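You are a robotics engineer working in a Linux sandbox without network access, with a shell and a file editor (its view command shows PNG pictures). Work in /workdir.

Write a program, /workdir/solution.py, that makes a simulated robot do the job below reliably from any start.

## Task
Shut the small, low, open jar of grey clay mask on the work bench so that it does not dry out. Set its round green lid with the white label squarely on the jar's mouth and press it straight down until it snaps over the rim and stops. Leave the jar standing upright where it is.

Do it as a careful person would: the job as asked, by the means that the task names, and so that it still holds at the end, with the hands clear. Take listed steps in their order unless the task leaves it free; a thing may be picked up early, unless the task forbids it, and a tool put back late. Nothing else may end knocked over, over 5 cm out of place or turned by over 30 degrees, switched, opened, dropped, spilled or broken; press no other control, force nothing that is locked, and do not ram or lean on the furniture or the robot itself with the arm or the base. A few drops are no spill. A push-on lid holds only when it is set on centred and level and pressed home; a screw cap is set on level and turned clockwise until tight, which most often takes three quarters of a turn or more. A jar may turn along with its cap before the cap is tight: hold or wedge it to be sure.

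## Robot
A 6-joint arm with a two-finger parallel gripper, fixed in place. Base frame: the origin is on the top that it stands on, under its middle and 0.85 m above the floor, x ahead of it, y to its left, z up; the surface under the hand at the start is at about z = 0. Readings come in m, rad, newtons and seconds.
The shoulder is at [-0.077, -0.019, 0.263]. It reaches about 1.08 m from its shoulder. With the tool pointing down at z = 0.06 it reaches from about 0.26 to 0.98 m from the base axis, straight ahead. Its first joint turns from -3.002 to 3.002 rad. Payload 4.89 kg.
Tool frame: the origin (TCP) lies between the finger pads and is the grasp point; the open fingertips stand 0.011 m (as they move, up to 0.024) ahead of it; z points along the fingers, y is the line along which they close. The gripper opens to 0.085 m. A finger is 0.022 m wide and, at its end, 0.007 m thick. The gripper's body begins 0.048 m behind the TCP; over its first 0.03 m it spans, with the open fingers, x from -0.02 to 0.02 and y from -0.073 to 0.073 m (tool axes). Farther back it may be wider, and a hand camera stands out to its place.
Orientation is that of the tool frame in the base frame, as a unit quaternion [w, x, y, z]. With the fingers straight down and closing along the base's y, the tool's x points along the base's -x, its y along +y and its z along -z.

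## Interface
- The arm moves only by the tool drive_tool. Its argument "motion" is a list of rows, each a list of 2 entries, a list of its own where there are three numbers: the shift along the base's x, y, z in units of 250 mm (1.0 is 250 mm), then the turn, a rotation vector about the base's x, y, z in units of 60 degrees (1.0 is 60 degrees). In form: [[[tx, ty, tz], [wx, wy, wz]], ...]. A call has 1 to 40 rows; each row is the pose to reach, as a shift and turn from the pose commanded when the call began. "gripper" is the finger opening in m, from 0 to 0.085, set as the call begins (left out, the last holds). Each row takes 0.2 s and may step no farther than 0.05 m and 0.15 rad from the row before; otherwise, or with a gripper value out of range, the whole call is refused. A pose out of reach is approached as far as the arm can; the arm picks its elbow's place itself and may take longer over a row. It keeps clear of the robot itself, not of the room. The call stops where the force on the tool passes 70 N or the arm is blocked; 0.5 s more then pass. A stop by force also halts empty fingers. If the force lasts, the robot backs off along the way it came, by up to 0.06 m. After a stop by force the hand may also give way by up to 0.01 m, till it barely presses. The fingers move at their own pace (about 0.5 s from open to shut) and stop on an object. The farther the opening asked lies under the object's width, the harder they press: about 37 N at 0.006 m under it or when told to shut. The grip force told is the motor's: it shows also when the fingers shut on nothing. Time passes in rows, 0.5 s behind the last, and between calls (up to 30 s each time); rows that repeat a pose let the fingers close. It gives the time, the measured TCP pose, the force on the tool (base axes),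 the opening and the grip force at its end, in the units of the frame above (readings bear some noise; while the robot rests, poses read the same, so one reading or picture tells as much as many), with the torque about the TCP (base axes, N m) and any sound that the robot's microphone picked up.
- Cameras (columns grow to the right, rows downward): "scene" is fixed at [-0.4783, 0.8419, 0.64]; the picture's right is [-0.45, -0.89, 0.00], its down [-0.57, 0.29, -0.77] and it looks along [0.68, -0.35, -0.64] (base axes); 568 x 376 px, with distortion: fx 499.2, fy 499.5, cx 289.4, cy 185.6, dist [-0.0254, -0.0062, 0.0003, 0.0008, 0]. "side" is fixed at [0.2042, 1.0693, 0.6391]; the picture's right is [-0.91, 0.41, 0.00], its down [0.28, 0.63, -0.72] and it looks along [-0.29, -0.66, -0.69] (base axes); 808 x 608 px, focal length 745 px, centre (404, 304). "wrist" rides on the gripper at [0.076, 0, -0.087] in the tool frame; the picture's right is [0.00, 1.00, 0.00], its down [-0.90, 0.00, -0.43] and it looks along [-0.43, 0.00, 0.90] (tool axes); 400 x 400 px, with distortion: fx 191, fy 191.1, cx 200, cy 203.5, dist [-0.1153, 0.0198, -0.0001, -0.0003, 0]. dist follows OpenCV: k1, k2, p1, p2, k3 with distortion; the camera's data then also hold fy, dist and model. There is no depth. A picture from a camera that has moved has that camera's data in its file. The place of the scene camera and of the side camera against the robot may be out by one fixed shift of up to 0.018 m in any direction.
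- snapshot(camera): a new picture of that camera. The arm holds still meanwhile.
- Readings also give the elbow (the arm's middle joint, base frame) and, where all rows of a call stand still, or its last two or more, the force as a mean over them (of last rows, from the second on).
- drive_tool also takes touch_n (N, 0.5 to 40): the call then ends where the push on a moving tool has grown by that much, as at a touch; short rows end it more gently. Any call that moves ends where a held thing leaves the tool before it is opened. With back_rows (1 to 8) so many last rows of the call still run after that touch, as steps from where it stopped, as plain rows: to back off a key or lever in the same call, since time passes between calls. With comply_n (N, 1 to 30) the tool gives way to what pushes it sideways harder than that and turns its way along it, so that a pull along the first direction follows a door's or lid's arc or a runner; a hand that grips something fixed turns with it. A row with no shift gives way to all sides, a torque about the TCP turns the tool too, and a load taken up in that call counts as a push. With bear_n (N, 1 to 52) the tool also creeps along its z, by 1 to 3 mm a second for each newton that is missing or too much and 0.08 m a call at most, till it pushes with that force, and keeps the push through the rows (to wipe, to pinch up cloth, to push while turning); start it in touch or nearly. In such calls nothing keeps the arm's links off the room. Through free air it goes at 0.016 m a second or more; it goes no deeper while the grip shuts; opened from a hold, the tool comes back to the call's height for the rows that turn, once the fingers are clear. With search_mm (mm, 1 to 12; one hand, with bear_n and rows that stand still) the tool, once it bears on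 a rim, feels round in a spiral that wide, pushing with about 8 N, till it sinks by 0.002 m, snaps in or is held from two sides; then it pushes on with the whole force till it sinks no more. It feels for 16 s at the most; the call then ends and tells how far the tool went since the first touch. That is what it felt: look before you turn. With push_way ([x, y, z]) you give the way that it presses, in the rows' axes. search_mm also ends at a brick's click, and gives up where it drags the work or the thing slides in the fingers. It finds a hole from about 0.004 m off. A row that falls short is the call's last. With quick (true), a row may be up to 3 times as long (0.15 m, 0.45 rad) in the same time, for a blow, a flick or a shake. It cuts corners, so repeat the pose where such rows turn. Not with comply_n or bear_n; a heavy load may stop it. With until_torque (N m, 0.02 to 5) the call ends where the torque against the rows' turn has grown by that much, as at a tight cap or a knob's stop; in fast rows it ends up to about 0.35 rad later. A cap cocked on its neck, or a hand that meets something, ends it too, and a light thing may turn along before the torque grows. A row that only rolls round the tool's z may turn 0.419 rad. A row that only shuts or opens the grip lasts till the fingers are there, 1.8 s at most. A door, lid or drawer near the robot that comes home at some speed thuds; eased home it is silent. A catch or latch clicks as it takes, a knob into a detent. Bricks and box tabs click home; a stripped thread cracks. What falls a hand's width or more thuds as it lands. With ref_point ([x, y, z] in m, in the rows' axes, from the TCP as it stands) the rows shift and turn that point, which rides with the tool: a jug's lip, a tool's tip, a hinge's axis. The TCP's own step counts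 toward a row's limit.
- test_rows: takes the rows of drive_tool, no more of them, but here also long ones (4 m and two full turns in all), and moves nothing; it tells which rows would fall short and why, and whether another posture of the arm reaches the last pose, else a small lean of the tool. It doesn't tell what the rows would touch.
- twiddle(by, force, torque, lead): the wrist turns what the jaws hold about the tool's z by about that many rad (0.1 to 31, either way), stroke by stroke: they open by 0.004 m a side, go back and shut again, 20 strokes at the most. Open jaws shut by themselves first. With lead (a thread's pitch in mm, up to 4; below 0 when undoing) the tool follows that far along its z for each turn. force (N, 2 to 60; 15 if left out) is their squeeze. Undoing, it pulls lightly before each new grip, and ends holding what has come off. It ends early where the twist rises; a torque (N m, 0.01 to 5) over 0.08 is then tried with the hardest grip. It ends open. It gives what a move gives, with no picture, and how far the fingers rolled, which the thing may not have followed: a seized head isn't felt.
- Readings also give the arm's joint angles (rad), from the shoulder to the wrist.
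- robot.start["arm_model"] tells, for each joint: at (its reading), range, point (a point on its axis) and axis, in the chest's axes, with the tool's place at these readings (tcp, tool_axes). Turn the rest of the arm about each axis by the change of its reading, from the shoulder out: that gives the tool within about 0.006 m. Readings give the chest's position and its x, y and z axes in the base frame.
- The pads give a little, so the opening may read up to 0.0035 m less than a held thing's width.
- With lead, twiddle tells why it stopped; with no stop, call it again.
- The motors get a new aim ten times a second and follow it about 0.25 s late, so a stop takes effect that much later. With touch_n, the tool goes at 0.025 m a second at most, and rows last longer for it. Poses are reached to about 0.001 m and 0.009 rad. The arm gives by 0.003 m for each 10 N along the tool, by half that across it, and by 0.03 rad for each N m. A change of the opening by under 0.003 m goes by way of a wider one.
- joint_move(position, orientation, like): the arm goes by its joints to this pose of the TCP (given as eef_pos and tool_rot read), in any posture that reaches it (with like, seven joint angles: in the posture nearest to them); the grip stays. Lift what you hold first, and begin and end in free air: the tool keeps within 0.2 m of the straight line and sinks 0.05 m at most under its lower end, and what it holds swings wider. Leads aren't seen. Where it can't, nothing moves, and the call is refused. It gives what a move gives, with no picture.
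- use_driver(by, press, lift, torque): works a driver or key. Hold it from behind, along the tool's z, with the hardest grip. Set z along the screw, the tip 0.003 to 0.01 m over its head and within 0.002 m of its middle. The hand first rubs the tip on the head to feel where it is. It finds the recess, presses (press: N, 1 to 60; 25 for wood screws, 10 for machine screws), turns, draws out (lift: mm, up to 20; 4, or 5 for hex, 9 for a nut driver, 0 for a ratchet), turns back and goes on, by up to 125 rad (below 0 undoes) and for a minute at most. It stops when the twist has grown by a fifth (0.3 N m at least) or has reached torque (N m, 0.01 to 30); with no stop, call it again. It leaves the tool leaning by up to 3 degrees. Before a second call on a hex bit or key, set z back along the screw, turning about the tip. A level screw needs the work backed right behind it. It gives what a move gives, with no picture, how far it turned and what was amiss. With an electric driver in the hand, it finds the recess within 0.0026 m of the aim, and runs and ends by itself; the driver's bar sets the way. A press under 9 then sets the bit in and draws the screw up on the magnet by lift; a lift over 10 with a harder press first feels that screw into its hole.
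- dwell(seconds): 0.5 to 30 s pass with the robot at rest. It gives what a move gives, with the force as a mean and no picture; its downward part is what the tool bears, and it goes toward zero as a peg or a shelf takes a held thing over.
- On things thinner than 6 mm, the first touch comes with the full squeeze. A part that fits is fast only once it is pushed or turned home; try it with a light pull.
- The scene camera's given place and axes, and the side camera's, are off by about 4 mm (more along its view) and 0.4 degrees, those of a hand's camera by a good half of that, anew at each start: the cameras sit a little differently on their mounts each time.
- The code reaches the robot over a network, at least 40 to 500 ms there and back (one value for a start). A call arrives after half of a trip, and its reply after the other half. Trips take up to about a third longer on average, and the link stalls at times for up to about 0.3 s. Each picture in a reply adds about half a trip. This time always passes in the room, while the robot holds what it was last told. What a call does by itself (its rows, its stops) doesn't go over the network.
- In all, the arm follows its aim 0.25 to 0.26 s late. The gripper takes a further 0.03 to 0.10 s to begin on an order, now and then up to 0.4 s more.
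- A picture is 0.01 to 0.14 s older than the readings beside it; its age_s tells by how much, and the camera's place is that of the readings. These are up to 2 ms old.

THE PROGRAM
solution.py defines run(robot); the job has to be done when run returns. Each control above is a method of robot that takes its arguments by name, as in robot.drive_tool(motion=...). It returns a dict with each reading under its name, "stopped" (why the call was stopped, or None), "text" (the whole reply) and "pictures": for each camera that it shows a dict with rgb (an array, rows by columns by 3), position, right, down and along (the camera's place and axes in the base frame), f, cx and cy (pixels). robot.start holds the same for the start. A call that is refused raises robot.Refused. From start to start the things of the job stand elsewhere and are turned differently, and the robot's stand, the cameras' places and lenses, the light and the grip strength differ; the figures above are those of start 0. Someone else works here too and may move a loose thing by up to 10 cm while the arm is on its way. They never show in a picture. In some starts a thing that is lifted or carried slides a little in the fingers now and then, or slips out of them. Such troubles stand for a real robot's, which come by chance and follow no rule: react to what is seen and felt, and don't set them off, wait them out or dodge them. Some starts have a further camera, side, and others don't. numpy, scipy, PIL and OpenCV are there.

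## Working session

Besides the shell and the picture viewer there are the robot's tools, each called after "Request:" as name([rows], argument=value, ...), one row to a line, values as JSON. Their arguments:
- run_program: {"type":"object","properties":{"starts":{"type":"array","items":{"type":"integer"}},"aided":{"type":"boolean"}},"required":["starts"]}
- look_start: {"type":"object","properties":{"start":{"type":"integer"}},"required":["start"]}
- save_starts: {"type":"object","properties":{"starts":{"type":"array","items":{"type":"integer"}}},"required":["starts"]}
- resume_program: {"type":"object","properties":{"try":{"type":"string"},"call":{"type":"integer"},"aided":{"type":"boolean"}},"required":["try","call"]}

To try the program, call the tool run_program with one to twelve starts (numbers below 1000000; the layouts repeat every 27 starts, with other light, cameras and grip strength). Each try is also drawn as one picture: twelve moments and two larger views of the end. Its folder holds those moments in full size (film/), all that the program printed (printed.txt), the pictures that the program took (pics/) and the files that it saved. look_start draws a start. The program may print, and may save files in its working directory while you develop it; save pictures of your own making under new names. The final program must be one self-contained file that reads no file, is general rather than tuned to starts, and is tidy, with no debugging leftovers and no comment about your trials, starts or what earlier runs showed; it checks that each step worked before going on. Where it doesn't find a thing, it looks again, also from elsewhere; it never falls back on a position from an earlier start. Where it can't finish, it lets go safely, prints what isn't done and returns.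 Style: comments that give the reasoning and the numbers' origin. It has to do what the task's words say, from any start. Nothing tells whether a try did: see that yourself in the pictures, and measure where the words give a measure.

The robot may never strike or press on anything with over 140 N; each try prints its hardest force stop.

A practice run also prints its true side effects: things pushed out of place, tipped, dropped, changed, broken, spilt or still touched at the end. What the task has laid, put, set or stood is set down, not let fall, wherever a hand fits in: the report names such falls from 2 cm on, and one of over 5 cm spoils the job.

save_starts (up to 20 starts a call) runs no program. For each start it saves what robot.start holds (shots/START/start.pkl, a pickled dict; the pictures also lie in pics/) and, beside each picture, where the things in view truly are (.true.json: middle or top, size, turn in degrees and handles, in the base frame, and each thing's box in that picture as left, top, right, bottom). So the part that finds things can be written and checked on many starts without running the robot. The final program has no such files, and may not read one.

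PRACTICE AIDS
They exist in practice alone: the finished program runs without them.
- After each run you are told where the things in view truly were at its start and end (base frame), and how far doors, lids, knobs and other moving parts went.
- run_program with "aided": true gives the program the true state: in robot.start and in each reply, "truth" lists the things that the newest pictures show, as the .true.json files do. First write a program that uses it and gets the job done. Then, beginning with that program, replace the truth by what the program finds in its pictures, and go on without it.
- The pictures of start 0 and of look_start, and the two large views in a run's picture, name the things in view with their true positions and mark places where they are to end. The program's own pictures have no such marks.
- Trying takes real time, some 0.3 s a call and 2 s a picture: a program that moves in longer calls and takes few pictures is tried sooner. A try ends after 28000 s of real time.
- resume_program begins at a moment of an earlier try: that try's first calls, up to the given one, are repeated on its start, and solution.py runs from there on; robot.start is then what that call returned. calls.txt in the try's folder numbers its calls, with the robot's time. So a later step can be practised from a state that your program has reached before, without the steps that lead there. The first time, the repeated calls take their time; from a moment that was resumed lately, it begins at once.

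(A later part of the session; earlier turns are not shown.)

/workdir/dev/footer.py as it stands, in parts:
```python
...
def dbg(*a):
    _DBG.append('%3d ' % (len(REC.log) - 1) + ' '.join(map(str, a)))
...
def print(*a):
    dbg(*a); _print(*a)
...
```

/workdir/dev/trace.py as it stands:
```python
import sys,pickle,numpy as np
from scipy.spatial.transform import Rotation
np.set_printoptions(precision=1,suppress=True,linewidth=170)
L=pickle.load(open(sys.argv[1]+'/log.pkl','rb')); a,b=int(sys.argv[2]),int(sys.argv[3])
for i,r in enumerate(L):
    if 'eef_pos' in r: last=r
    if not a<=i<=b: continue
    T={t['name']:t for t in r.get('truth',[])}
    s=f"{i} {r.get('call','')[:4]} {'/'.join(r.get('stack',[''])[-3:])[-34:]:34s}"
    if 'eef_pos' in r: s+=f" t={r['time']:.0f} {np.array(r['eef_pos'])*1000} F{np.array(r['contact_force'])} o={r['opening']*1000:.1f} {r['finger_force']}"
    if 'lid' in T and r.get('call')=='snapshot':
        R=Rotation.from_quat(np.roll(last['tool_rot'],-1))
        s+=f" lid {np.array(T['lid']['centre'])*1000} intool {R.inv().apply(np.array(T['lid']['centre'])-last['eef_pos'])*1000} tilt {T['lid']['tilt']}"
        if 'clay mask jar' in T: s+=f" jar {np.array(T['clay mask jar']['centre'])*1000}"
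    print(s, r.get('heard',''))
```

Request:
run_program(starts=[6,11,13,14,16,18,19,20,21,22,24,25], aided=true)

```text
start 6: the program ran to its end; ended at 154 s after 91 calls; force stops 0; side effects: none; picture: runs/013_start6/film.png
truly, at the start (base frame, m): clay mask jar middle [0.118, 0.579, 0.025], turned 123.0 degrees
truly, at the end (base frame, m): clay mask jar middle [0.117, 0.579, 0.025], turned 123.0 degrees; lid middle [0.117, 0.579, 0.048], turned -91.0 degrees; open refill pouch middle [0.25, 0.57, 0.126], turned 82.0 degrees; spray nozzle middle [0.24, 0.752, 0.27], turned to 90.0 degrees (shut 0.0, open 90.0); trigger middle [0.24, 0.767, 0.238], turned to -0.0 degrees (shut 0.0, open 19.0); spray head middle [0.24, 0.8, 0.149], turned -90.0 degrees; spray bottle middle [0.24, 0.8, 0.119], turned -90.0 degrees; measuring jug middle [0.29, 0.38, 0.073], turned -120.0 degrees; middle bench drawer middle [0.071, 0.63, -0.138], slid to 0.0 (shut 0.0, open 0.34); plastic tumbler middle [0.47, 0.52, 0.046], turned -90.0 degrees
truly, parts that move: spray nozzle turns from 0 (shut) to 90 (open) degrees: 90 at the start, 90 to 90 on the way, 90 at the end; trigger turns from 0 (shut) to 19 (open) degrees: -0 at the start, -0 to -0 on the way, -0 at the end; shower gel bottle flip lid turns from 0 (shut) to 150 (open) degrees: -0 at the start, -0 to -0 on the way, -0 at the end; junior shampoo bottle flip lid turns from 0 (shut) to 150 (open) degrees: -0 at the start, -0 to -0 on the way, -0 at the end; middle bench drawer slides from 0 (shut) to 340 (open) mm: 0 at the start, 0 to 0 on the way, 0 at the end
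The jar is shut.

start 11: the program ran to its end; ended at 122 s after 72 calls; force stops 0; side effects: none; picture: runs/013_start11/film.png
truly, at the start (base frame, m): clay mask jar middle [0.107, 0.713, 0.025], turned -141.0 degrees; open refill pouch middle [0.25, 0.57, 0.126], turned 82.0 degrees
truly, at the end (base frame, m): clay mask jar middle [0.106, 0.716, 0.025], turned -141.0 degrees; trigger middle [0.24, 0.766, 0.238], turned to -0.0 degrees (shut 0.0, open 19.0); spray nozzle middle [0.24, 0.752, 0.27], turned to 90.0 degrees (shut 0.0, open 90.0); spray head middle [0.24, 0.799, 0.149], turned -90.0 degrees; lid middle [0.106, 0.716, 0.048], turned -121.0 degrees; spray bottle middle [0.24, 0.8, 0.119], turned -90.0 degrees; open refill pouch middle [0.25, 0.57, 0.126], turned 82.0 degrees; scouring sponge middle [0.21, 1.0, 0.015]; vial cap middle [0.42, 0.646, 0.054], turned -90.0 degrees; oil vial middle [0.42, 0.646, 0.029], turned -90.0 degrees; funnel middle [0.4, 0.92, 0.063], turned -90.0 degrees; measuring jug middle [0.29, 0.38, 0.073], turned -120.0 degrees
truly, parts that move: spray nozzle turns from 0 (shut) to 90 (open) degrees: 90 at the start, 90 to 90 on the way, 90 at the end; trigger turns from 0 (shut) to 19 (open) degrees: -0 at the start, -0 to -0 on the way, -0 at the end; shower gel bottle flip lid turns from 0 (shut) to 150 (open) degrees: -0 at the start, -0 to -0 on the way, -0 at the end; junior shampoo bottle flip lid turns from 0 (shut) to 150 (open) degrees: -0 at the start, -0 to -0 on the way, -0 at the end
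The jar is shut.

start 13: the program ran to its end; ended at 138 s after 88 calls; force stops 0; side effects: none; picture: runs/013_start13/film.png
truly, at the start (base frame, m): clay mask jar middle [0.115, 0.48, 0.025], turned 160.0 degrees; spray nozzle middle [0.24, 0.752, 0.27], turned to 90.0 degrees (shut 0.0, open 90.0); open refill pouch middle [0.25, 0.57, 0.126], turned 82.0 degrees; trigger middle [0.24, 0.766, 0.238], turned to -0.0 degrees (shut 0.0, open 19.0); lid middle [0.02, 0.82, 0.005], turned -90.0 degrees; spray head middle [0.24, 0.799, 0.149], turned -90.0 degrees
truly, at the end (base frame, m): clay mask jar middle [0.115, 0.482, 0.025], turned 160.0 degrees; lid middle [0.115, 0.482, 0.048], turned -116.0 degrees; open refill pouch middle [0.25, 0.57, 0.126], turned 82.0 degrees; measuring jug middle [0.29, 0.38, 0.073], turned -120.0 degrees; spray nozzle middle [0.24, 0.752, 0.27], turned to 90.0 degrees (shut 0.0, open 90.0); trigger middle [0.24, 0.766, 0.238], turned to -0.0 degrees (shut 0.0, open 19.0); spray head middle [0.24, 0.799, 0.149], turned -90.0 degrees; spray bottle middle [0.24, 0.8, 0.119], turned -90.0 degrees; middle bench drawer middle [0.072, 0.63, -0.138], slid to 0.0 (shut 0.0, open 0.34); plastic tumbler middle [0.47, 0.52, 0.046], turned -90.0 degrees
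truly, parts that move: spray nozzle turns from 0 (shut) to 90 (open) degrees: 90 at the start, 90 to 90 on the way, 90 at the end; trigger turns from 0 (shut) to 19 (open) degrees: -0 at the start, -0 to -0 on the way, -0 at the end; shower gel bottle flip lid turns from 0 (shut) to 150 (open) degrees: -0 at the start, -0 to -0 on the way, -0 at the end; junior shampoo bottle flip lid turns from 0 (shut) to 150 (open) degrees: -0 at the start, -0 to -0 on the way, -0 at the end; middle bench drawer slides from 0 (shut) to 340 (open) mm: 0 at the start, 0 to 0 on the way, 0 at the end; left bench drawer slides from 0 (shut) to 340 (open) mm: 0 at the start, 0 to 0 on the way, 0 at the end
Trouble: the lid has slipped out of the fingers.
The jar is shut.

start 14: the program ran to its end; ended at 135 s after 70 calls; force stops 0; side effects: none; picture: runs/013_start14/film.png
truly, at the start (base frame, m): clay mask jar middle [0.103, 0.564, 0.025], turned 25.0 degrees; measuring jug middle [0.29, 0.43, 0.073], turned -120.0 degrees; open refill pouch middle [0.25, 0.62, 0.126], turned 82.0 degrees; plastic tumbler middle [0.47, 0.57, 0.046], turned -90.0 degrees; spray nozzle middle [0.24, 0.802, 0.27], turned to 90.0 degrees (shut 0.0, open 90.0); vial cap middle [0.314, 0.75, 0.054], turned -90.0 degrees; trigger middle [0.24, 0.817, 0.238], turned to -0.0 degrees (shut 0.0, open 19.0); oil vial middle [0.314, 0.75, 0.029], turned -90.0 degrees; spray head middle [0.24, 0.85, 0.149], turned -90.0 degrees; washing up bowl middle [0.4, 0.1, 0.075], turned -90.0 degrees; spray bottle middle [0.24, 0.85, 0.119], turned -90.0 degrees; bottle brush middle [0.175, 0.1, 0.032], turned -88.0 degrees
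truly, at the end (base frame, m): clay mask jar middle [0.105, 0.565, 0.025], turned 25.0 degrees; lid middle [0.105, 0.565, 0.048], turned -89.0 degrees; open refill pouch middle [0.25, 0.62, 0.126], turned 82.0 degrees; spray nozzle middle [0.24, 0.802, 0.27], turned to 90.0 degrees (shut 0.0, open 90.0); measuring jug middle [0.29, 0.43, 0.073], turned -120.0 degrees; trigger middle [0.24, 0.817, 0.238], turned to -0.0 degrees (shut 0.0, open 19.0); spray head middle [0.24, 0.85, 0.149], turned -90.0 degrees; vial cap middle [0.314, 0.75, 0.054], turned -90.0 degrees; spray bottle middle [0.24, 0.85, 0.119], turned -90.0 degrees; oil vial middle [0.314, 0.75, 0.029], turned -90.0 degrees; middle bench drawer middle [0.071, 0.68, -0.138], slid to 0.0 (shut 0.0, open 0.34); plastic tumbler middle [0.47, 0.57, 0.046], turned -90.0 degrees
truly, parts that move: spray nozzle turns from 0 (shut) to 90 (open) degrees: 90 at the start, 90 to 90 on the way, 90 at the end; trigger turns from 0 (shut) to 19 (open) degrees: -0 at the start, -0 to -0 on the way, -0 at the end; shower gel bottle flip lid turns from 0 (shut) to 150 (open) degrees: -0 at the start, -0 to -0 on the way, -0 at the end; middle bench drawer slides from 0 (shut) to 340 (open) mm: 0 at the start, 0 to 0 on the way, 0 at the end
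The jar is shut.

start 16: the program ran to its end; ended at 102 s after 71 calls; force stops 0; side effects: none; picture: runs/013_start16/film.png
truly, at the start (base frame, m): clay mask jar middle [0.039, 0.467, 0.025], turned 24.0 degrees; spray nozzle middle [0.24, 0.702, 0.27], turned to 90.0 degrees (shut 0.0, open 90.0); trigger middle [0.24, 0.716, 0.238], turned to -0.0 degrees (shut 0.0, open 19.0); open refill pouch middle [0.25, 0.52, 0.126], turned 82.0 degrees; spray head middle [0.24, 0.749, 0.149], turned -90.0 degrees; spray bottle middle [0.24, 0.75, 0.119], turned -90.0 degrees; vial cap middle [0.361, 0.65, 0.054], turned -90.0 degrees; measuring jug middle [0.29, 0.33, 0.073], turned -120.0 degrees; oil vial middle [0.361, 0.65, 0.029], turned -90.0 degrees; lid middle [0.02, 0.77, 0.005], turned -90.0 degrees; plastic tumbler middle [0.47, 0.47, 0.046], turned -90.0 degrees; middle bench drawer middle [0.072, 0.58, -0.138], slid to 0.0 (shut 0.0, open 0.34)
truly, at the end (base frame, m): clay mask jar middle [0.039, 0.467, 0.025], turned 25.0 degrees; lid middle [0.039, 0.467, 0.048], turned -89.0 degrees; open refill pouch middle [0.25, 0.52, 0.126], turned 82.0 degrees; spray nozzle middle [0.24, 0.702, 0.27], turned to 90.0 degrees (shut 0.0, open 90.0); trigger middle [0.24, 0.716, 0.238], turned to -0.0 degrees (shut 0.0, open 19.0); measuring jug middle [0.29, 0.33, 0.073], turned -120.0 degrees; spray head middle [0.24, 0.749, 0.149], turned -90.0 degrees; spray bottle middle [0.24, 0.75, 0.119], turned -90.0 degrees; middle bench drawer middle [0.072, 0.58, -0.138], slid to 0.0 (shut 0.0, open 0.34); vial cap middle [0.361, 0.65, 0.054], turned -90.0 degrees; oil vial middle [0.361, 0.65, 0.029], turned -90.0 degrees
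truly, parts that move: spray nozzle turns from 0 (shut) to 90 (open) degrees: 90 at the start, 90 to 90 on the way, 90 at the end; trigger turns from 0 (shut) to 19 (open) degrees: -0 at the start, -0 to -0 on the way, -0 at the end; middle bench drawer slides from 0 (shut) to 340 (open) mm: 0 at the start, 0 to 0 on the way, 0 at the end; shower gel bottle flip lid turns from 0 (shut) to 150 (open) degrees: -0 at the start, -0 to -0 on the way, -0 at the end; junior shampoo bottle flip lid turns from 0 (shut) to 150 (open) degrees: -0 at the start, -0 to -0 on the way, -0 at the end; left bench drawer slides from 0 (shut) to 340 (open) mm: 0 at the start, 0 to 0 on the way, 0 at the end
The jar is shut.

start 18: the program ran to its end; ended at 112 s after 71 calls; force stops 0; side effects: none; picture: runs/013_start18/film.png
truly, at the start (base frame, m): clay mask jar middle [0.048, 0.581, 0.025], turned -79.0 degrees; spray nozzle middle [0.24, 0.752, 0.27], turned to 90.0 degrees (shut 0.0, open 90.0); trigger middle [0.24, 0.766, 0.238], turned to -0.0 degrees (shut 0.0, open 19.0); open refill pouch middle [0.25, 0.57, 0.126], turned 82.0 degrees; spray head middle [0.24, 0.799, 0.149], turned -90.0 degrees; spray bottle middle [0.24, 0.8, 0.119], turned -90.0 degrees; measuring jug middle [0.29, 0.38, 0.073], turned -120.0 degrees; lid middle [0.02, 0.82, 0.005], turned -90.0 degrees
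truly, at the end (base frame, m): clay mask jar middle [0.047, 0.583, 0.025], turned -79.0 degrees; lid middle [0.047, 0.583, 0.048], turned -92.0 degrees; open refill pouch middle [0.25, 0.57, 0.126], turned 82.0 degrees; spray nozzle middle [0.24, 0.752, 0.27], turned to 90.0 degrees (shut 0.0, open 90.0); trigger middle [0.24, 0.766, 0.238], turned to -0.0 degrees (shut 0.0, open 19.0); spray head middle [0.24, 0.799, 0.149], turned -90.0 degrees; spray bottle middle [0.24, 0.8, 0.119], turned -90.0 degrees; measuring jug middle [0.29, 0.38, 0.073], turned -120.0 degrees; middle bench drawer middle [0.072, 0.63, -0.138], slid to 0.0 (shut 0.0, open 0.34)
truly, parts that move: spray nozzle turns from 0 (shut) to 90 (open) degrees: 90 at the start, 90 to 90 on the way, 90 at the end; trigger turns from 0 (shut) to 19 (open) degrees: -0 at the start, -0 to -0 on the way, -0 at the end; shower gel bottle flip lid turns from 0 (shut) to 150 (open) degrees: -0 at the start, -0 to -0 on the way, -0 at the end; junior shampoo bottle flip lid turns from 0 (shut) to 150 (open) degrees: -0 at the start, -0 to -0 on the way, -0 at the end; middle bench drawer slides from 0 (shut) to 340 (open) mm: 0 at the start, 0 to 0 on the way, 0 at the end
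The jar is shut.

start 19: the program ran to its end; ended at 107 s after 69 calls; force stops 0; side effects: none; picture: runs/013_start19/film.png
truly, at the start (base frame, m): clay mask jar middle [0.064, 0.526, 0.025], turned -120.0 degrees
truly, at the end (base frame, m): clay mask jar middle [0.064, 0.528, 0.025], turned -122.0 degrees; lid middle [0.064, 0.528, 0.048], turned -94.0 degrees; open refill pouch middle [0.25, 0.57, 0.126], turned 82.0 degrees; spray nozzle middle [0.24, 0.752, 0.27], turned to 90.0 degrees (shut 0.0, open 90.0); trigger middle [0.24, 0.767, 0.238], turned to -0.0 degrees (shut 0.0, open 19.0); measuring jug middle [0.29, 0.38, 0.073], turned -120.0 degrees; spray head middle [0.24, 0.8, 0.149], turned -90.0 degrees; spray bottle middle [0.24, 0.8, 0.119], turned -90.0 degrees; middle bench drawer middle [0.071, 0.63, -0.138], slid to 0.0 (shut 0.0, open 0.34)
truly, parts that move: spray nozzle turns from 0 (shut) to 90 (open) degrees: 90 at the start, 90 to 90 on the way, 90 at the end; trigger turns from 0 (shut) to 19 (open) degrees: -0 at the start, -0 to -0 on the way, -0 at the end; shower gel bottle flip lid turns from 0 (shut) to 150 (open) degrees: -0 at the start, -0 to -0 on the way, -0 at the end; junior shampoo bottle flip lid turns from 0 (shut) to 150 (open) degrees: -0 at the start, -0 to -0 on the way, -0 at the end; middle bench drawer slides from 0 (shut) to 340 (open) mm: 0 at the start, 0 to 0 on the way, 0 at the end; right bench drawer slides from 0 (shut) to 340 (open) mm: 0 at the start, 0 to 0 on the way, 0 at the end
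The jar is shut.

start 20: the program ran to its end; ended at 103 s after 68 calls; force stops 0; side effects: none; picture: runs/013_start20/film.png
truly, at the start (base frame, m): clay mask jar middle [-0.008, 0.447, 0.025], turned 29.0 degrees; measuring jug middle [0.29, 0.33, 0.073], turned -120.0 degrees; open refill pouch middle [0.25, 0.52, 0.126], turned 82.0 degrees; plastic tumbler middle [0.47, 0.47, 0.046], turned -90.0 degrees; spray nozzle middle [0.24, 0.702, 0.27], turned to 90.0 degrees (shut 0.0, open 90.0); vial cap middle [0.387, 0.65, 0.054], turned -90.0 degrees; trigger middle [0.24, 0.717, 0.238], turned to -0.0 degrees (shut 0.0, open 19.0); washing up bowl middle [0.4, 0.0, 0.075], turned -90.0 degrees; oil vial middle [0.387, 0.65, 0.029], turned -90.0 degrees; spray head middle [0.24, 0.75, 0.149], turned -90.0 degrees; bottle brush middle [0.175, 0.0, 0.032], turned -88.0 degrees
truly, at the end (base frame, m): clay mask jar middle [-0.008, 0.448, 0.025], turned 29.0 degrees; lid middle [-0.008, 0.448, 0.048], turned -96.0 degrees; open refill pouch middle [0.25, 0.52, 0.126], turned 82.0 degrees; spray nozzle middle [0.24, 0.702, 0.27], turned to 90.0 degrees (shut 0.0, open 90.0); measuring jug middle [0.29, 0.33, 0.073], turned -120.0 degrees; trigger middle [0.24, 0.717, 0.238], turned to -0.0 degrees (shut 0.0, open 19.0); spray head middle [0.24, 0.75, 0.149], turned -90.0 degrees; middle bench drawer middle [0.071, 0.58, -0.138], slid to 0.0 (shut 0.0, open 0.34); spray bottle middle [0.24, 0.75, 0.119], turned -90.0 degrees
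truly, parts that move: spray nozzle turns from 0 (shut) to 90 (open) degrees: 90 at the start, 90 to 90 on the way, 90 at the end; trigger turns from 0 (shut) to 19 (open) degrees: -0 at the start, -0 to -0 on the way, -0 at the end; middle bench drawer slides from 0 (shut) to 340 (open) mm: 0 at the start, 0 to 0 on the way, 0 at the end; left bench drawer slides from 0 (shut) to 340 (open) mm: 0 at the start, 0 to 0 on the way, 0 at the end; right bench drawer slides from 0 (shut) to 340 (open) mm: 0 at the start, 0 to 0 on the way, 0 at the end
The jar is shut.

start 21: the program ran to its end; ended at 147 s after 110 calls; force stops 0; side effects: none; picture: runs/013_start21/film.png
truly, at the start (base frame, m): clay mask jar middle [0.07, 0.614, 0.025], turned 97.0 degrees; spray nozzle middle [0.24, 0.702, 0.27], turned to 90.0 degrees (shut 0.0, open 90.0); trigger middle [0.24, 0.716, 0.238], turned to -0.0 degrees (shut 0.0, open 19.0); spray head middle [0.24, 0.749, 0.149], turned -90.0 degrees; open refill pouch middle [0.25, 0.52, 0.126], turned 82.0 degrees; spray bottle middle [0.24, 0.75, 0.119], turned -90.0 degrees; lid middle [0.02, 0.77, 0.005], turned -90.0 degrees; measuring jug middle [0.29, 0.33, 0.073], turned -120.0 degrees; middle bench drawer middle [0.072, 0.58, -0.138], slid to 0.0 (shut 0.0, open 0.34)
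truly, at the end (base frame, m): clay mask jar middle [0.07, 0.615, 0.025], turned 98.0 degrees; lid middle [0.07, 0.615, 0.048], turned -130.0 degrees; spray nozzle middle [0.24, 0.702, 0.27], turned to 90.0 degrees (shut 0.0, open 90.0); trigger middle [0.24, 0.716, 0.238], turned to -0.0 degrees (shut 0.0, open 19.0); spray head middle [0.24, 0.749, 0.149], turned -90.0 degrees; open refill pouch middle [0.25, 0.52, 0.126], turned 82.0 degrees; spray bottle middle [0.24, 0.75, 0.119], turned -90.0 degrees; middle bench drawer middle [0.072, 0.58, -0.138], slid to 0.0 (shut 0.0, open 0.34); measuring jug middle [0.29, 0.33, 0.073], turned -120.0 degrees; scouring sponge middle [0.21, 0.95, 0.015]
truly, parts that move: spray nozzle turns from 0 (shut) to 90 (open) degrees: 90 at the start, 90 to 90 on the way, 90 at the end; trigger turns from 0 (shut) to 19 (open) degrees: -0 at the start, -0 to -0 on the way, -0 at the end; middle bench drawer slides from 0 (shut) to 340 (open) mm: 0 at the start, 0 to 0 on the way, 0 at the end; shower gel bottle flip lid turns from 0 (shut) to 150 (open) degrees: -0 at the start, -0 to -0 on the way, -0 at the end; junior shampoo bottle flip lid turns from 0 (shut) to 150 (open) degrees: -0 at the start, -0 to -0 on the way, -0 at the end; left bench drawer slides from 0 (shut) to 340 (open) mm: 0 at the start, 0 to 0 on the way, 0 at the end
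Trouble: the lid has slipped out of the fingers.
The jar is shut.

start 22: the program ran to its end; ended at 113 s after 72 calls; force stops 0; side effects: none; picture: runs/013_start22/film.png
truly, at the start (base frame, m): clay mask jar middle [0.009, 0.608, 0.025], turned -30.0 degrees; open refill pouch middle [0.25, 0.57, 0.126], turned 82.0 degrees; measuring jug middle [0.29, 0.38, 0.073], turned -120.0 degrees; spray nozzle middle [0.24, 0.752, 0.27], turned to 90.0 degrees (shut 0.0, open 90.0); trigger middle [0.24, 0.766, 0.238], turned to -0.0 degrees (shut 0.0, open 19.0); spray head middle [0.24, 0.799, 0.149], turned -90.0 degrees; middle bench drawer middle [0.072, 0.63, -0.138], slid to 0.0 (shut 0.0, open 0.34); bottle brush middle [0.175, 0.05, 0.032], turned -88.0 degrees; spray bottle middle [0.24, 0.8, 0.119], turned -90.0 degrees
truly, at the end (base frame, m): clay mask jar middle [0.009, 0.609, 0.025], turned -30.0 degrees; lid middle [0.009, 0.609, 0.048], turned -88.0 degrees; spray nozzle middle [0.24, 0.752, 0.27], turned to 90.0 degrees (shut 0.0, open 90.0); trigger middle [0.24, 0.766, 0.238], turned to -0.0 degrees (shut 0.0, open 19.0); open refill pouch middle [0.25, 0.57, 0.126], turned 82.0 degrees; spray head middle [0.24, 0.799, 0.149], turned -90.0 degrees; spray bottle middle [0.24, 0.8, 0.119], turned -90.0 degrees; middle bench drawer middle [0.072, 0.63, -0.138], slid to 0.0 (shut 0.0, open 0.34); measuring jug middle [0.29, 0.38, 0.073], turned -120.0 degrees
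truly, parts that move: spray nozzle turns from 0 (shut) to 90 (open) degrees: 90 at the start, 90 to 90 on the way, 90 at the end; trigger turns from 0 (shut) to 19 (open) degrees: -0 at the start, -0 to -0 on the way, -0 at the end; middle bench drawer slides from 0 (shut) to 340 (open) mm: 0 at the start, 0 to 0 on the way, 0 at the end; shower gel bottle flip lid turns from 0 (shut) to 150 (open) degrees: -0 at the start, -0 to -0 on the way, -0 at the end; left bench drawer slides from 0 (shut) to 340 (open) mm: 0 at the start, 0 to 0 on the way, 0 at the end
The jar is shut.

start 24: the program ran to its end; ended at 107 s after 72 calls; force stops 0; side effects: none; picture: runs/013_start24/film.png
truly, at the start (base frame, m): clay mask jar middle [0.099, 0.456, 0.025], turned 17.0 degrees; measuring jug middle [0.29, 0.38, 0.073], turned -120.0 degrees; open refill pouch middle [0.25, 0.57, 0.126], turned 82.0 degrees; plastic tumbler middle [0.47, 0.52, 0.046], turned -90.0 degrees; washing up bowl middle [0.4, 0.05, 0.075], turned -90.0 degrees; bottle brush middle [0.175, 0.05, 0.032], turned -88.0 degrees; vial cap middle [0.387, 0.7, 0.054], turned -90.0 degrees; spray nozzle middle [0.24, 0.752, 0.27], turned to 90.0 degrees (shut 0.0, open 90.0); oil vial middle [0.387, 0.7, 0.029], turned -90.0 degrees; trigger middle [0.24, 0.766, 0.238], turned to -0.0 degrees (shut 0.0, open 19.0); spray head middle [0.24, 0.799, 0.149], turned -90.0 degrees
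truly, at the end (base frame, m): clay mask jar middle [0.099, 0.457, 0.025], turned 18.0 degrees; lid middle [0.099, 0.457, 0.048], turned -83.0 degrees; open refill pouch middle [0.25, 0.57, 0.126], turned 82.0 degrees; measuring jug middle [0.29, 0.38, 0.073], turned -120.0 degrees; spray nozzle middle [0.24, 0.752, 0.27], turned to 90.0 degrees (shut 0.0, open 90.0); trigger middle [0.24, 0.766, 0.238], turned to -0.0 degrees (shut 0.0, open 19.0); spray head middle [0.24, 0.799, 0.149], turned -90.0 degrees; spray bottle middle [0.24, 0.8, 0.119], turned -90.0 degrees; middle bench drawer middle [0.072, 0.63, -0.138], slid to 0.0 (shut 0.0, open 0.34); vial cap middle [0.387, 0.7, 0.054], turned -90.0 degrees; plastic tumbler middle [0.47, 0.52, 0.046], turned -90.0 degrees; oil vial middle [0.387, 0.7, 0.029], turned -90.0 degrees; bottle brush middle [0.175, 0.05, 0.032], turned -88.0 degrees
truly, parts that move: spray nozzle turns from 0 (shut) to 90 (open) degrees: 90 at the start, 90 to 90 on the way, 90 at the end; trigger turns from 0 (shut) to 19 (open) degrees: -0 at the start, -0 to -0 on the way, -0 at the end; shower gel bottle flip lid turns from 0 (shut) to 150 (open) degrees: -0 at the start, -0 to -0 on the way, -0 at the end; junior shampoo bottle flip lid turns from 0 (shut) to 150 (open) degrees: -0 at the start, -0 to -0 on the way, -0 at the end; middle bench drawer slides from 0 (shut) to 340 (open) mm: 0 at the start, 0 to 0 on the way, 0 at the end; left bench drawer slides from 0 (shut) to 340 (open) mm: 0 at the start, 0 to 0 on the way, 0 at the end; right bench drawer slides from 0 (shut) to 340 (open) mm: 0 at the start, 0 to 0 on the way, 0 at the end
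The jar is shut.

start 25: the program ran to its end; ended at 106 s after 70 calls; force stops 0; side effects: none; picture: runs/013_start25/film.png
truly, at the start (base frame, m): clay mask jar middle [0.062, 0.594, 0.025], turned -98.0 degrees; measuring jug middle [0.29, 0.33, 0.073], turned -120.0 degrees; open refill pouch middle [0.25, 0.52, 0.126], turned 82.0 degrees; plastic tumbler middle [0.47, 0.47, 0.046], turned -90.0 degrees; washing up bowl middle [0.4, 0.0, 0.075], turned -90.0 degrees; bottle brush middle [0.175, 0.0, 0.032], turned -88.0 degrees; spray nozzle middle [0.24, 0.702, 0.27], turned to 90.0 degrees (shut 0.0, open 90.0); trigger middle [0.24, 0.716, 0.238], turned to -0.0 degrees (shut 0.0, open 19.0); vial cap middle [0.512, 0.65, 0.054], turned -90.0 degrees; oil vial middle [0.512, 0.65, 0.029], turned -90.0 degrees
truly, at the end (base frame, m): clay mask jar middle [0.061, 0.596, 0.025], turned -97.0 degrees; lid middle [0.061, 0.596, 0.048], turned -94.0 degrees; spray nozzle middle [0.24, 0.702, 0.27], turned to 90.0 degrees (shut 0.0, open 90.0); trigger middle [0.24, 0.716, 0.238], turned to -0.0 degrees (shut 0.0, open 19.0); spray head middle [0.24, 0.749, 0.149], turned -90.0 degrees; open refill pouch middle [0.25, 0.52, 0.126], turned 82.0 degrees; spray bottle middle [0.24, 0.75, 0.119], turned -90.0 degrees; middle bench drawer middle [0.072, 0.58, -0.138], slid to 0.0 (shut 0.0, open 0.34); measuring jug middle [0.29, 0.33, 0.073], turned -120.0 degrees; scouring sponge middle [0.21, 0.95, 0.015]
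truly, parts that move: spray nozzle turns from 0 (shut) to 90 (open) degrees: 90 at the start, 90 to 90 on the way, 90 at the end; trigger turns from 0 (shut) to 19 (open) degrees: -0 at the start, -0 to -0 on the way, -0 at the end; shower gel bottle flip lid turns from 0 (shut) to 150 (open) degrees: -0 at the start, -0 to -0 on the way, -0 at the end; junior shampoo bottle flip lid turns from 0 (shut) to 150 (open) degrees: -0 at the start, -0 to -0 on the way, -0 at the end; middle bench drawer slides from 0 (shut) to 340 (open) mm: 0 at the start, 0 to 0 on the way, 0 at the end
The jar is shut.
```

```bash
cd /workdir && cat > dev/summ.sh <<'EOF'
for d in "$@"; do echo "== $d: $(grep -E 'tilt|touch|lever|push|top|#|Trouble|elsewhere|Not done|Error' $d/dbg.txt | sed -E 's/ +/ /g; s/tilt ([-0-9.]+) .*/tilt \1/; s/(top [0-9.]+) \[.*\]/\1/; s/stopped in row [0-9]+: //; s/; the commanded.*//' | cut -c1-70 | tr '\n' '|')"; done
EOF
sh dev/summ.sh runs/013_*
```

```text
== runs/013_start11:  33 tilt -10.0| 57 touch True [-0.6 0.3 48.8]| 58 lever [-10.5 18.6] [-0.2 1. 44.9] [1.3, -0.6, 6.6]| 59 # 59 snap None| 59 push [ 0.1 1.3 43.1] True| 67 top 0.0518 True|
== runs/013_start13:  33 tilt 0.0| 46 # 46 None the held thing left the tool| 46 Trouble: the lid has slipped out of the fingers.| 51 tilt -10.0| 74 touch True [ 0.9 -0.6 44.6]| 75 # 75 snap None| 75 push [ 0.7 -0. 43.1] True| 83 top 0.0516 True|
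== runs/013_start14:  33 tilt 0.0| 55 touch True [ 0.7 0.6 48.5]| 56 lever [ 8.9 -15.7] [ 1. 0.6 44.4] [0.6, 0.8, 5.7]| 57 # 57 snap None| 57 push [ 1. 0.5 43.2] True| 65 top 0.0523 True|
== runs/013_start16:  33 tilt 0.0| 57 touch True [-0.2 -0.2 44.4]| 58 # 58 snap None| 58 push [ 0.4 0.2 42.6] True| 66 top 0.0521 True|
== runs/013_start18:  33 tilt 0.0| 56 touch True [-0.7 0.4 48.3]| 57 lever [-10.1 -0.6] [-0.8 1.6 44.1] [-0.2, -1.1, 7.2]| 58 # 58 snap None| 58 push [-0.9 1.7 43.1] True| 66 top 0.0519 True|
== runs/013_start19:  33 tilt 0.0| 54 touch True [ 0.6 0.7 48.3]| 55 lever [ 5.8 12.3] [ 0.6 0.7 44.2] [-0.8, -2.8, 8.5]| 56 # 56 snap None| 56 push [ 0.3 1.2 41.1] True| 64 top 0.0523 True|
== runs/013_start20:  34 tilt 0.0| 54 touch True [ 0.2 0.4 43.9]| 55 # 55 snap None| 55 push [ 0.4 0.8 42.3] True| 63 top 0.0521 True|
== runs/013_start21:  33 tilt -10.0| 45 # 45 None the held thing left the tool| 45 Trouble: the lid has slipped out of the fingers.| 50 tilt -10.0| 72 touch True [-0.4 0.8 48.4]| 73 lever [25.5 20.6] [ 0.3 1.4 47.9] [-0.1, -0.2, 7.0]| 83 touch True [ 1.6 1.5 49.1]| 84 lever [-30.9 -22.1] [ 1.5 1.5 49. ] [-1.1, 0.8, 4.8]| 96 touch True [ 0.2 0.4 44.7]| 97 # 97 snap None| 97 push [ 0.5 1. 42.1] True|105 top 0.0521 True|
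== runs/013_start22:  34 tilt 0.0| 57 touch True [ 0.7 -0.1 48.3]| 58 lever [-14.9 -5.8] [ 0.5 0.6 44.4] [-0.1, -2.1, 6.9]| 59 # 59 snap None| 59 push [ 0.4 0.4 43.4] True| 67 top 0.0521 True|
== runs/013_start24:  34 tilt 0.0| 57 touch True [ 0.1 -0.3 47.7]| 58 lever [-12.1 -2.9] [-0.1 0. 44.2] [-0.3, -0.8, 5.4]| 59 # 59 snap None| 59 push [-0. 0.2 43. ] True| 67 top 0.052 True|
== runs/013_start25:  34 tilt 0.0| 55 touch True [-0.5 -0.2 48.2]| 56 lever [-23.5 -2.8] [-0.5 0.7 44.4] [2.3, -0.3, 5.1]| 57 # 57 snap None| 57 push [ 0.5 1.1 42.5] True| 65 top 0.0519 True|
== runs/013_start6:  33 tilt 0.0| 52 touch True [-0.1 -0.6 48.1]| 53 lever [-23.1 1.7] [-0.3 0.1 46.7] [0.6, -1.7, 7.0]| 64 touch True [-2. -0.2 48.3]| 65 lever [32.2 -7.8] [-2.2 0.1 47.1] [0.2, -0.1, 5.9]| 76 touch True [-0.5 0.5 48.7]| 77 lever [ 6.3 -14.2] [-0.1 0.9 43.9] [-1.0, 0.2, 6.3]| 78 # 78 snap None| 78 push [-0.3 1.5 42.9] True| 86 top 0.052 True|
```

View /workdir/runs/013_start21/film.png

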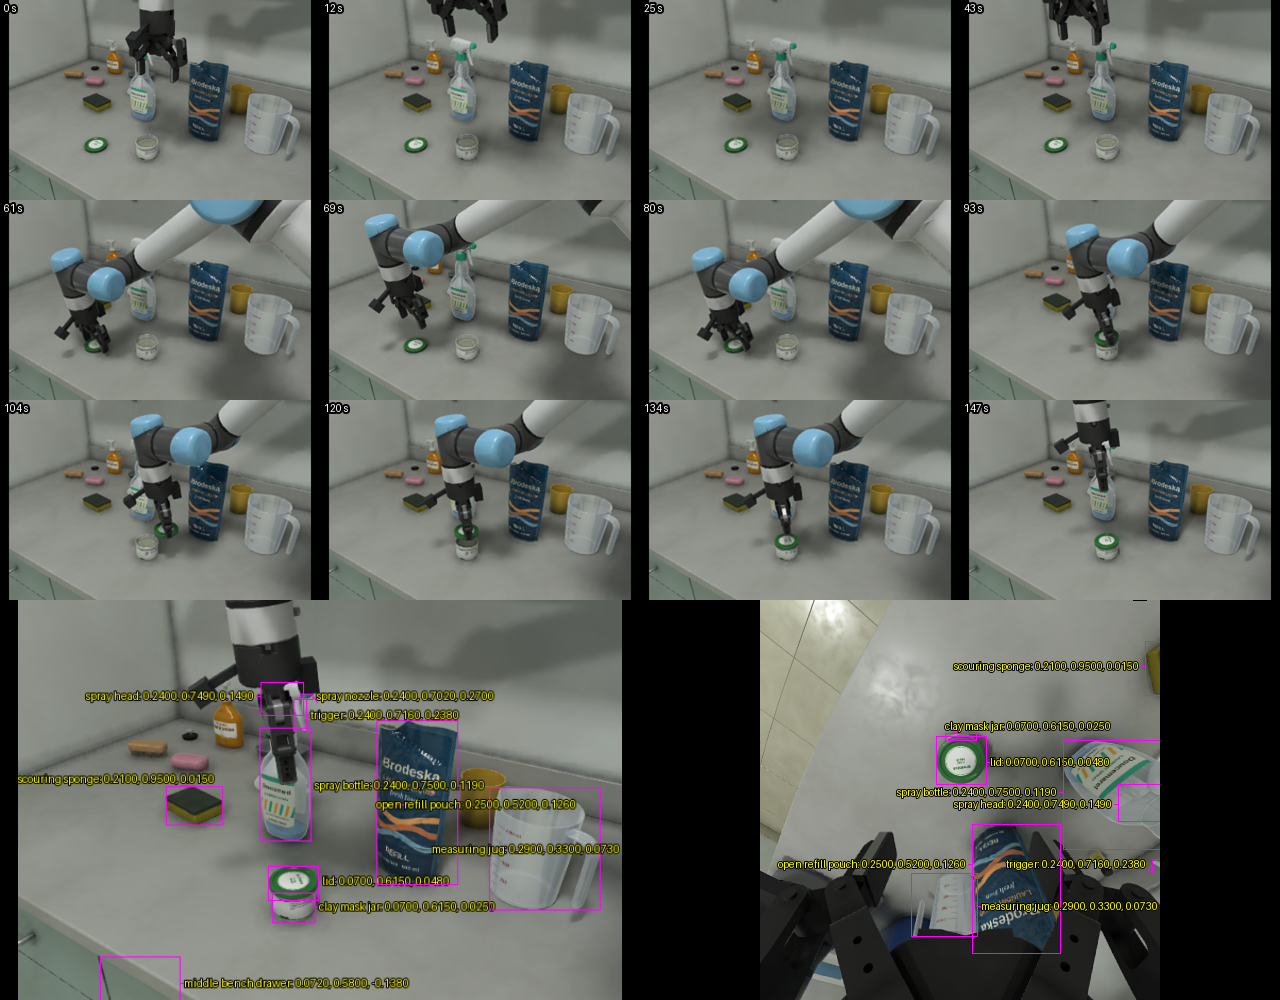

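```bash
cd /workdir && cat > dev/moved.py <<'EOF'
import sys,pickle,numpy as np
for d in sys.argv[1:]:
    try: L=pickle.load(open(d+'/log.pkl','rb'))
    except Exception: continue
    last={}; out=[]; gripped=False
    for i,r in enumerate(L):
        if 'pick_up' in r.get('stack',[]): gripped=True
        for t in r.get('truth',[]):
            if 'centre' not in t: continue
            c=np.array(t['centre']); n=t['name']
            if n in last and np.linalg.norm(c-last[n][0])>0.006 and not (n=='lid' and gripped):
                out.append(f"{n} {last[n][0].round(3)}@{last[n][1]} -> {c.round(3)}@{i} {r.get('stack',[''])[-3:]}")
            last[n]=(c,i)
    if out: print(d,out)
EOF
python3 dev/moved.py runs/00[5-9]* runs/01*; python3 dev/trace.py runs/013_start21 42 50 | cut -c1-200;  python3 dev/trace.py runs/013_start13 43 50 | cut -c1-200
```

```text
runs/005_start32 ["lid [0.02  0.82  0.005]@7 -> [0.022 0.819 0.087]@8 ['']", "lid [0.022 0.819 0.087]@8 -> [0.044 0.503 0.089]@9 ['']", "lid [0.044 0.503 0.089]@10 -> [0.047 0.504 0.058]@11 ['']", "lid [0.049 0.507 0.054]@19 -> [0.049 0.505 0.068]@20 ['']", "lid [0.049 0.505 0.067]@21 -> [0.049 0.504 0.059]@22 ['']", "lid [0.047 0.505 0.06 ]@25 -> [0.048 0.506 0.054]@26 ['']", "lid [0.048 0.507 0.053]@32 -> [0.047 0.506 0.065]@33 ['']", "lid [0.047 0.506 0.065]@34 -> [0.048 0.503 0.059]@35 ['']", "lid [0.047 0.505 0.054]@46 -> [0.047 0.504 0.066]@47 ['']", "lid [0.047 0.504 0.066]@48 -> [0.047 0.503 0.059]@49 ['']", "lid [0.048 0.502 0.06 ]@52 -> [0.049 0.503 0.054]@53 ['']", "lid [0.049 0.504 0.054]@60 -> [0.048 0.504 0.066]@61 ['']", "lid [0.048 0.504 0.066]@62 -> [0.048 0.502 0.06 ]@63 ['']", "lid [0.048 0.502 0.059]@64 -> [0.048 0.501 0.05 ]@65 ['']"]
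runs/005_start5 ["lid [0.02  0.82  0.005]@7 -> [0.02  0.819 0.087]@8 ['']", "lid [0.02  0.819 0.087]@8 -> [0.047 0.502 0.089]@9 ['']", "lid [0.047 0.502 0.089]@10 -> [0.053 0.501 0.06 ]@11 ['']", "lid [0.054 0.501 0.051]@23 -> [0.053 0.5   0.063]@24 ['']", "lid [0.052 0.5   0.06 ]@29 -> [0.052 0.5   0.052]@30 ['']", "lid [0.052 0.501 0.051]@36 -> [0.052 0.5   0.064]@37 ['']", "lid [0.051 0.5   0.06 ]@42 -> [0.052 0.5   0.053]@43 ['']", "lid [0.051 0.501 0.051]@50 -> [0.052 0.5   0.064]@51 ['']"]
runs/005_start59 ["open refill pouch [0.25  0.57  0.126]@0 -> [0.105 0.632 0.019]@1 ['']", "lid [0.02  0.82  0.005]@5 -> [0.019 0.821 0.089]@6 ['']", "lid [0.019 0.821 0.089]@6 -> [0.049 0.502 0.087]@7 ['']", "lid [0.048 0.501 0.087]@8 -> [0.044 0.504 0.06 ]@9 ['']", "lid [0.045 0.505 0.054]@19 -> [0.044 0.505 0.067]@20 ['']", "lid [0.044 0.505 0.067]@21 -> [0.046 0.503 0.06 ]@22 ['']", "lid [0.046 0.505 0.053]@33 -> [0.046 0.504 0.065]@34 ['']", "lid [0.047 0.504 0.06 ]@37 -> [0.047 0.503 0.053]@38 ['']", "lid [0.047 0.505 0.051]@46 -> [0.047 0.503 0.064]@47 ['']", "lid [0.046 0.504 0.061]@52 -> [0.047 0.505 0.053]@53 ['']", "lid [0.047 0.506 0.052]@60 -> [0.047 0.505 0.065]@61 ['']", "lid [0.048 0.504 0.061]@65 -> [0.048 0.504 0.052]@66 ['']"]
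runs/008_start0 ["lid [0.02  0.82  0.005]@7 -> [0.52  0.59  0.694]@18 ['survey', 'move', 'drive']", "lid [0.52  0.59  0.694]@27 -> [0.02  0.82  0.005]@30 ['survey', 'move', 'drive']"]
runs/008_start3 ["lid [0.02  0.82  0.005]@7 -> [0.52  0.59  0.694]@18 ['survey', 'move', 'drive']", "lid [0.52  0.59  0.694]@27 -> [0.02  0.82  0.005]@30 ['survey', 'move', 'drive']"]
runs/009_start1 ["lid [0.02  0.87  0.005]@7 -> [0.52  0.64  0.694]@18 ['survey', 'move', 'drive']", "lid [0.52  0.64  0.694]@27 -> [0.02  0.87  0.005]@30 ['survey', 'move', 'drive']"]
runs/009_start12 ["lid [0.02  0.87  0.005]@7 -> [0.52  0.64  0.694]@18 ['survey', 'move', 'drive']", "lid [0.52  0.64  0.694]@27 -> [0.02  0.87  0.005]@30 ['survey', 'move', 'drive']"]
runs/009_start15 ["lid [0.02  0.82  0.005]@7 -> [0.52  0.59  0.694]@18 ['survey', 'move', 'drive']", "lid [0.52  0.59  0.694]@23 -> [0.02  0.82  0.005]@30 ['survey', 'move', 'drive']"]
runs/009_start17 ["lid [0.02  0.77  0.005]@11 -> [0.52  0.54  0.694]@18 ['survey', 'move', 'drive']", "lid [0.52  0.54  0.694]@23 -> [0.02  0.77  0.005]@30 ['survey', 'move', 'drive']", "clay mask jar [0.15  0.838 0.025]@126 -> [0.15  0.838 0.06 ]@127 ['pick_up', 'move', 'drive']", "clay mask jar [0.15  0.838 0.06 ]@127 -> [0.137 0.833 0.084]@128 ['fly', 'move', 'drive']", "clay mask jar [0.137 0.833 0.084]@128 -> [0.089 0.783 0.059]@129 ['fly', 'move', 'drive']"]
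runs/009_start9 ["lid [0.02  0.77  0.005]@11 -> [0.52  0.54  0.694]@18 ['survey', 'move', 'drive']", "lid [0.52  0.54  0.694]@23 -> [0.02  0.77  0.005]@30 ['survey', 'move', 'drive']"]
runs/010_start10 ["lid [0.02  0.77  0.005]@12 -> [0.52  0.54  0.694]@19 ['survey', 'move', 'drive']", "lid [0.52  0.54  0.694]@24 -> [0.02  0.77  0.005]@31 ['survey', 'move', 'drive']"]
runs/010_start17 ["lid [0.02  0.77  0.005]@11 -> [0.52  0.54  0.694]@18 ['survey', 'move', 'drive']", "lid [0.52  0.54  0.694]@23 -> [0.02  0.77  0.005]@30 ['survey', 'move', 'drive']"]
runs/010_start2 ["lid [0.02  0.77  0.005]@12 -> [0.52  0.54  0.694]@18 ['run', 'survey', 'view']", "lid [0.52  0.54  0.694]@24 -> [0.02  0.77  0.005]@31 ['survey', 'move', 'drive']"]
runs/010_start23 ["lid [0.02  0.77  0.005]@11 -> [0.52  0.54  0.694]@18 ['survey', 'move', 'drive']", "lid [0.52  0.54  0.694]@23 -> [0.02  0.77  0.005]@30 ['survey', 'move', 'drive']"]
runs/010_start26 ["lid [0.02  0.82  0.005]@7 -> [0.52  0.59  0.694]@18 ['survey', 'move', 'drive']", "lid [0.52  0.59  0.694]@27 -> [0.02  0.82  0.005]@30 ['survey', 'move', 'drive']"]
runs/010_start28 ["lid [0.02  0.87  0.005]@7 -> [0.52  0.64  0.694]@18 ['survey', 'move', 'drive']", "lid [0.52  0.64  0.694]@27 -> [0.02  0.87  0.005]@30 ['survey', 'move', 'drive']"]
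runs/011_start4 ["clay mask jar [-0.014  0.54   0.025]@133 -> [-0.014  0.534  0.025]@134 ['set_on', 'push_down', 'drive']", "clay mask jar [-0.017  0.53   0.025]@182 -> [-0.021  0.525  0.025]@183 ['set_on', 'push_down', 'drive']", "clay mask jar [-0.027  0.506  0.025]@306 -> [-0.03   0.5    0.025]@307 ['set_on', 'push_down', 'drive']", "clay mask jar [-0.039  0.487  0.025]@386 -> [-0.041  0.481  0.025]@387 ['set_on', 'push_down', 'drive']"]
runs/011_start5 ["lid [0.02  0.82  0.005]@7 -> [0.52  0.59  0.694]@18 ['survey', 'move', 'drive']", "lid [0.52  0.59  0.694]@27 -> [0.02  0.82  0.005]@30 ['survey', 'move', 'drive']"]
runs/011_start8 ["lid [0.02  0.82  0.005]@7 -> [0.52  0.59  0.694]@18 ['survey', 'move', 'drive']", "lid [0.52  0.59  0.694]@27 -> [0.02  0.82  0.005]@30 ['survey', 'move', 'drive']", "clay mask jar [0.152 0.447 0.025]@187 -> [0.147 0.443 0.025]@188 ['set_on', 'push_down', 'drive']", "clay mask jar [0.15  0.422 0.025]@308 -> [0.153 0.415 0.025]@309 ['set_on', 'push_down', 'drive']"]
runs/012_start5 ["lid [0.02  0.82  0.005]@7 -> [0.52  0.59  0.694]@18 ['survey', 'move', 'drive']", "lid [0.52  0.59  0.694]@27 -> [0.02  0.82  0.005]@30 ['survey', 'move', 'drive']"]
runs/012_start8 ["lid [0.02  0.82  0.005]@7 -> [0.52  0.59  0.694]@18 ['survey', 'move', 'drive']", "lid [0.52  0.59  0.694]@27 -> [0.02  0.82  0.005]@30 ['survey', 'move', 'drive']"]
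runs/013_start11 ["lid [0.02  0.82  0.005]@7 -> [0.52  0.59  0.694]@18 ['survey', 'move', 'drive']", "lid [0.52  0.59  0.694]@27 -> [0.02  0.82  0.005]@30 ['survey', 'move', 'drive']"]
runs/013_start13 ["lid [0.02  0.82  0.005]@7 -> [0.52  0.59  0.694]@18 ['survey', 'move', 'drive']", "lid [0.52  0.59  0.694]@27 -> [0.02  0.82  0.005]@30 ['survey', 'move', 'drive']"]
runs/013_start14 ["lid [0.02  0.87  0.005]@7 -> [0.52  0.64  0.694]@18 ['survey', 'move', 'drive']", "lid [0.52  0.64  0.694]@27 -> [0.02  0.87  0.005]@30 ['survey', 'move', 'drive']"]
runs/013_start16 ["lid [0.02  0.77  0.005]@11 -> [0.52  0.54  0.694]@18 ['survey', 'move', 'drive']", "lid [0.52  0.54  0.694]@23 -> [0.02  0.77  0.005]@30 ['survey', 'move', 'drive']"]
runs/013_start18 ["lid [0.02  0.82  0.005]@7 -> [0.52  0.59  0.694]@18 ['survey', 'move', 'drive']", "lid [0.52  0.59  0.694]@27 -> [0.02  0.82  0.005]@30 ['survey', 'move', 'drive']"]
runs/013_start19 ["lid [0.02  0.82  0.005]@7 -> [0.52  0.59  0.694]@18 ['survey', 'move', 'drive']", "lid [0.52  0.59  0.694]@27 -> [0.02  0.82  0.005]@30 ['survey', 'move', 'drive']"]
runs/013_start21 ["lid [0.02  0.77  0.005]@11 -> [0.52  0.54  0.694]@18 ['survey', 'move', 'drive']", "lid [0.52  0.54  0.694]@23 -> [0.02  0.77  0.005]@30 ['survey', 'move', 'drive']"]
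runs/013_start22 ["lid [0.02  0.82  0.005]@8 -> [0.52  0.59  0.694]@19 ['survey', 'move', 'drive']", "lid [0.52  0.59  0.694]@24 -> [0.02  0.82  0.005]@31 ['survey', 'move', 'drive']"]
runs/013_start24 ["lid [0.02  0.82  0.005]@8 -> [0.52  0.59  0.694]@19 ['survey', 'move', 'drive']", "lid [0.52  0.59  0.694]@28 -> [0.02  0.82  0.005]@31 ['survey', 'move', 'drive']"]
runs/013_start25 ["lid [0.02  0.77  0.005]@12 -> [0.52  0.54  0.694]@19 ['survey', 'move', 'drive']", "lid [0.52  0.54  0.694]@24 -> [0.02  0.77  0.005]@31 ['survey', 'move', 'drive']"]
runs/013_start6 ["lid [0.02  0.82  0.005]@7 -> [0.52  0.59  0.694]@18 ['survey', 'move', 'drive']", "lid [0.52  0.59  0.694]@27 -> [0.02  0.82  0.005]@30 ['survey', 'move', 'drive']"]
42 driv pick_up/nudge/drive                t=62 [ 19.  770.7  17.6] F[-0.2  0.   0.9] o=85.3 0.0 
43 driv pick_up/grip/drive                 t=63 [ 19.  770.6  17.9] F[-0.1  0.   0. ] o=70.9 23.0 
44 snap attempt/pick_up/view               lid [ 20. 770.   5.] intool [ 1.1 -0.4 12.9] tilt 0 jar [ 70. 614.  25.] 
45 driv pick_up/move/drive                 t=65 [ 19.4 770.6  77.3] F[ 0.3 -0.1  0.8] o=0.0 16.8 
46 driv let_go/grip/drive                  t=67 [ 19.4 770.6  77.3] F[-0.8  0.3  0.3] o=85.1 0.1 
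47 driv let_go/move/drive                  t=68 [ 20.  769.8  95.4] F[-0.1 -0.1 -0.4] o=85.1 0.0 
48 snap look_again/views/view              lid [ 19. 770.   5.] intool [16.3 -0.4 88.9] tilt 0 jar [ 70. 614.  25.] 
49 snap look_again/views/view              lid [ 19. 770.   5.] intool [16.3 -0.4 88.9] tilt 0 jar [ 70. 614.  25.] 
50 snap look_again/views/view              lid [ 19. 770.   5.] intool [16.3 -0.4 88.9] tilt 0 jar [ 70. 614.  25.] 
43 driv pick_up/grip/drive                 t=71 [ 20.5 820.   16.4] F[0.4 0.6 0.5] o=72.2 29.9 
44 snap attempt/pick_up/view               lid [ 20. 820.   5.] intool [ 0.3 -0.3 11.4] tilt 0 jar [115. 480.  25.] 
45 driv pick_up/move/drive                 t=73 [ 20.6 820.   76.2] F[0.1 0.  0.2] o=72.2 29.4 
46 driv fly/move/drive                     t=77 [ 65.5 630.6  96.9] F[ 0.5 -0.1 -0.2] o=0.1 23.9 
47 driv let_go/grip/drive                  t=79 [ 65.4 630.6  97. ] F[ 0.3 -0.8  0.6] o=84.9 0.1 
48 driv let_go/move/drive                  t=80 [ 65.4 630.6  96.9] F[ 0.  -0.4 -0.9] o=84.9 0.0 
49 snap look_again/views/view              lid [ 52. 742.   5.] intool [87.7 69.  92.6] tilt 0 jar [115. 480.  25.] 
50 snap look_again/views/view              lid [ 52. 742.   5.] intool [87.7 69.  92.6] tilt 0 jar [115. 480.  25.] 
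```

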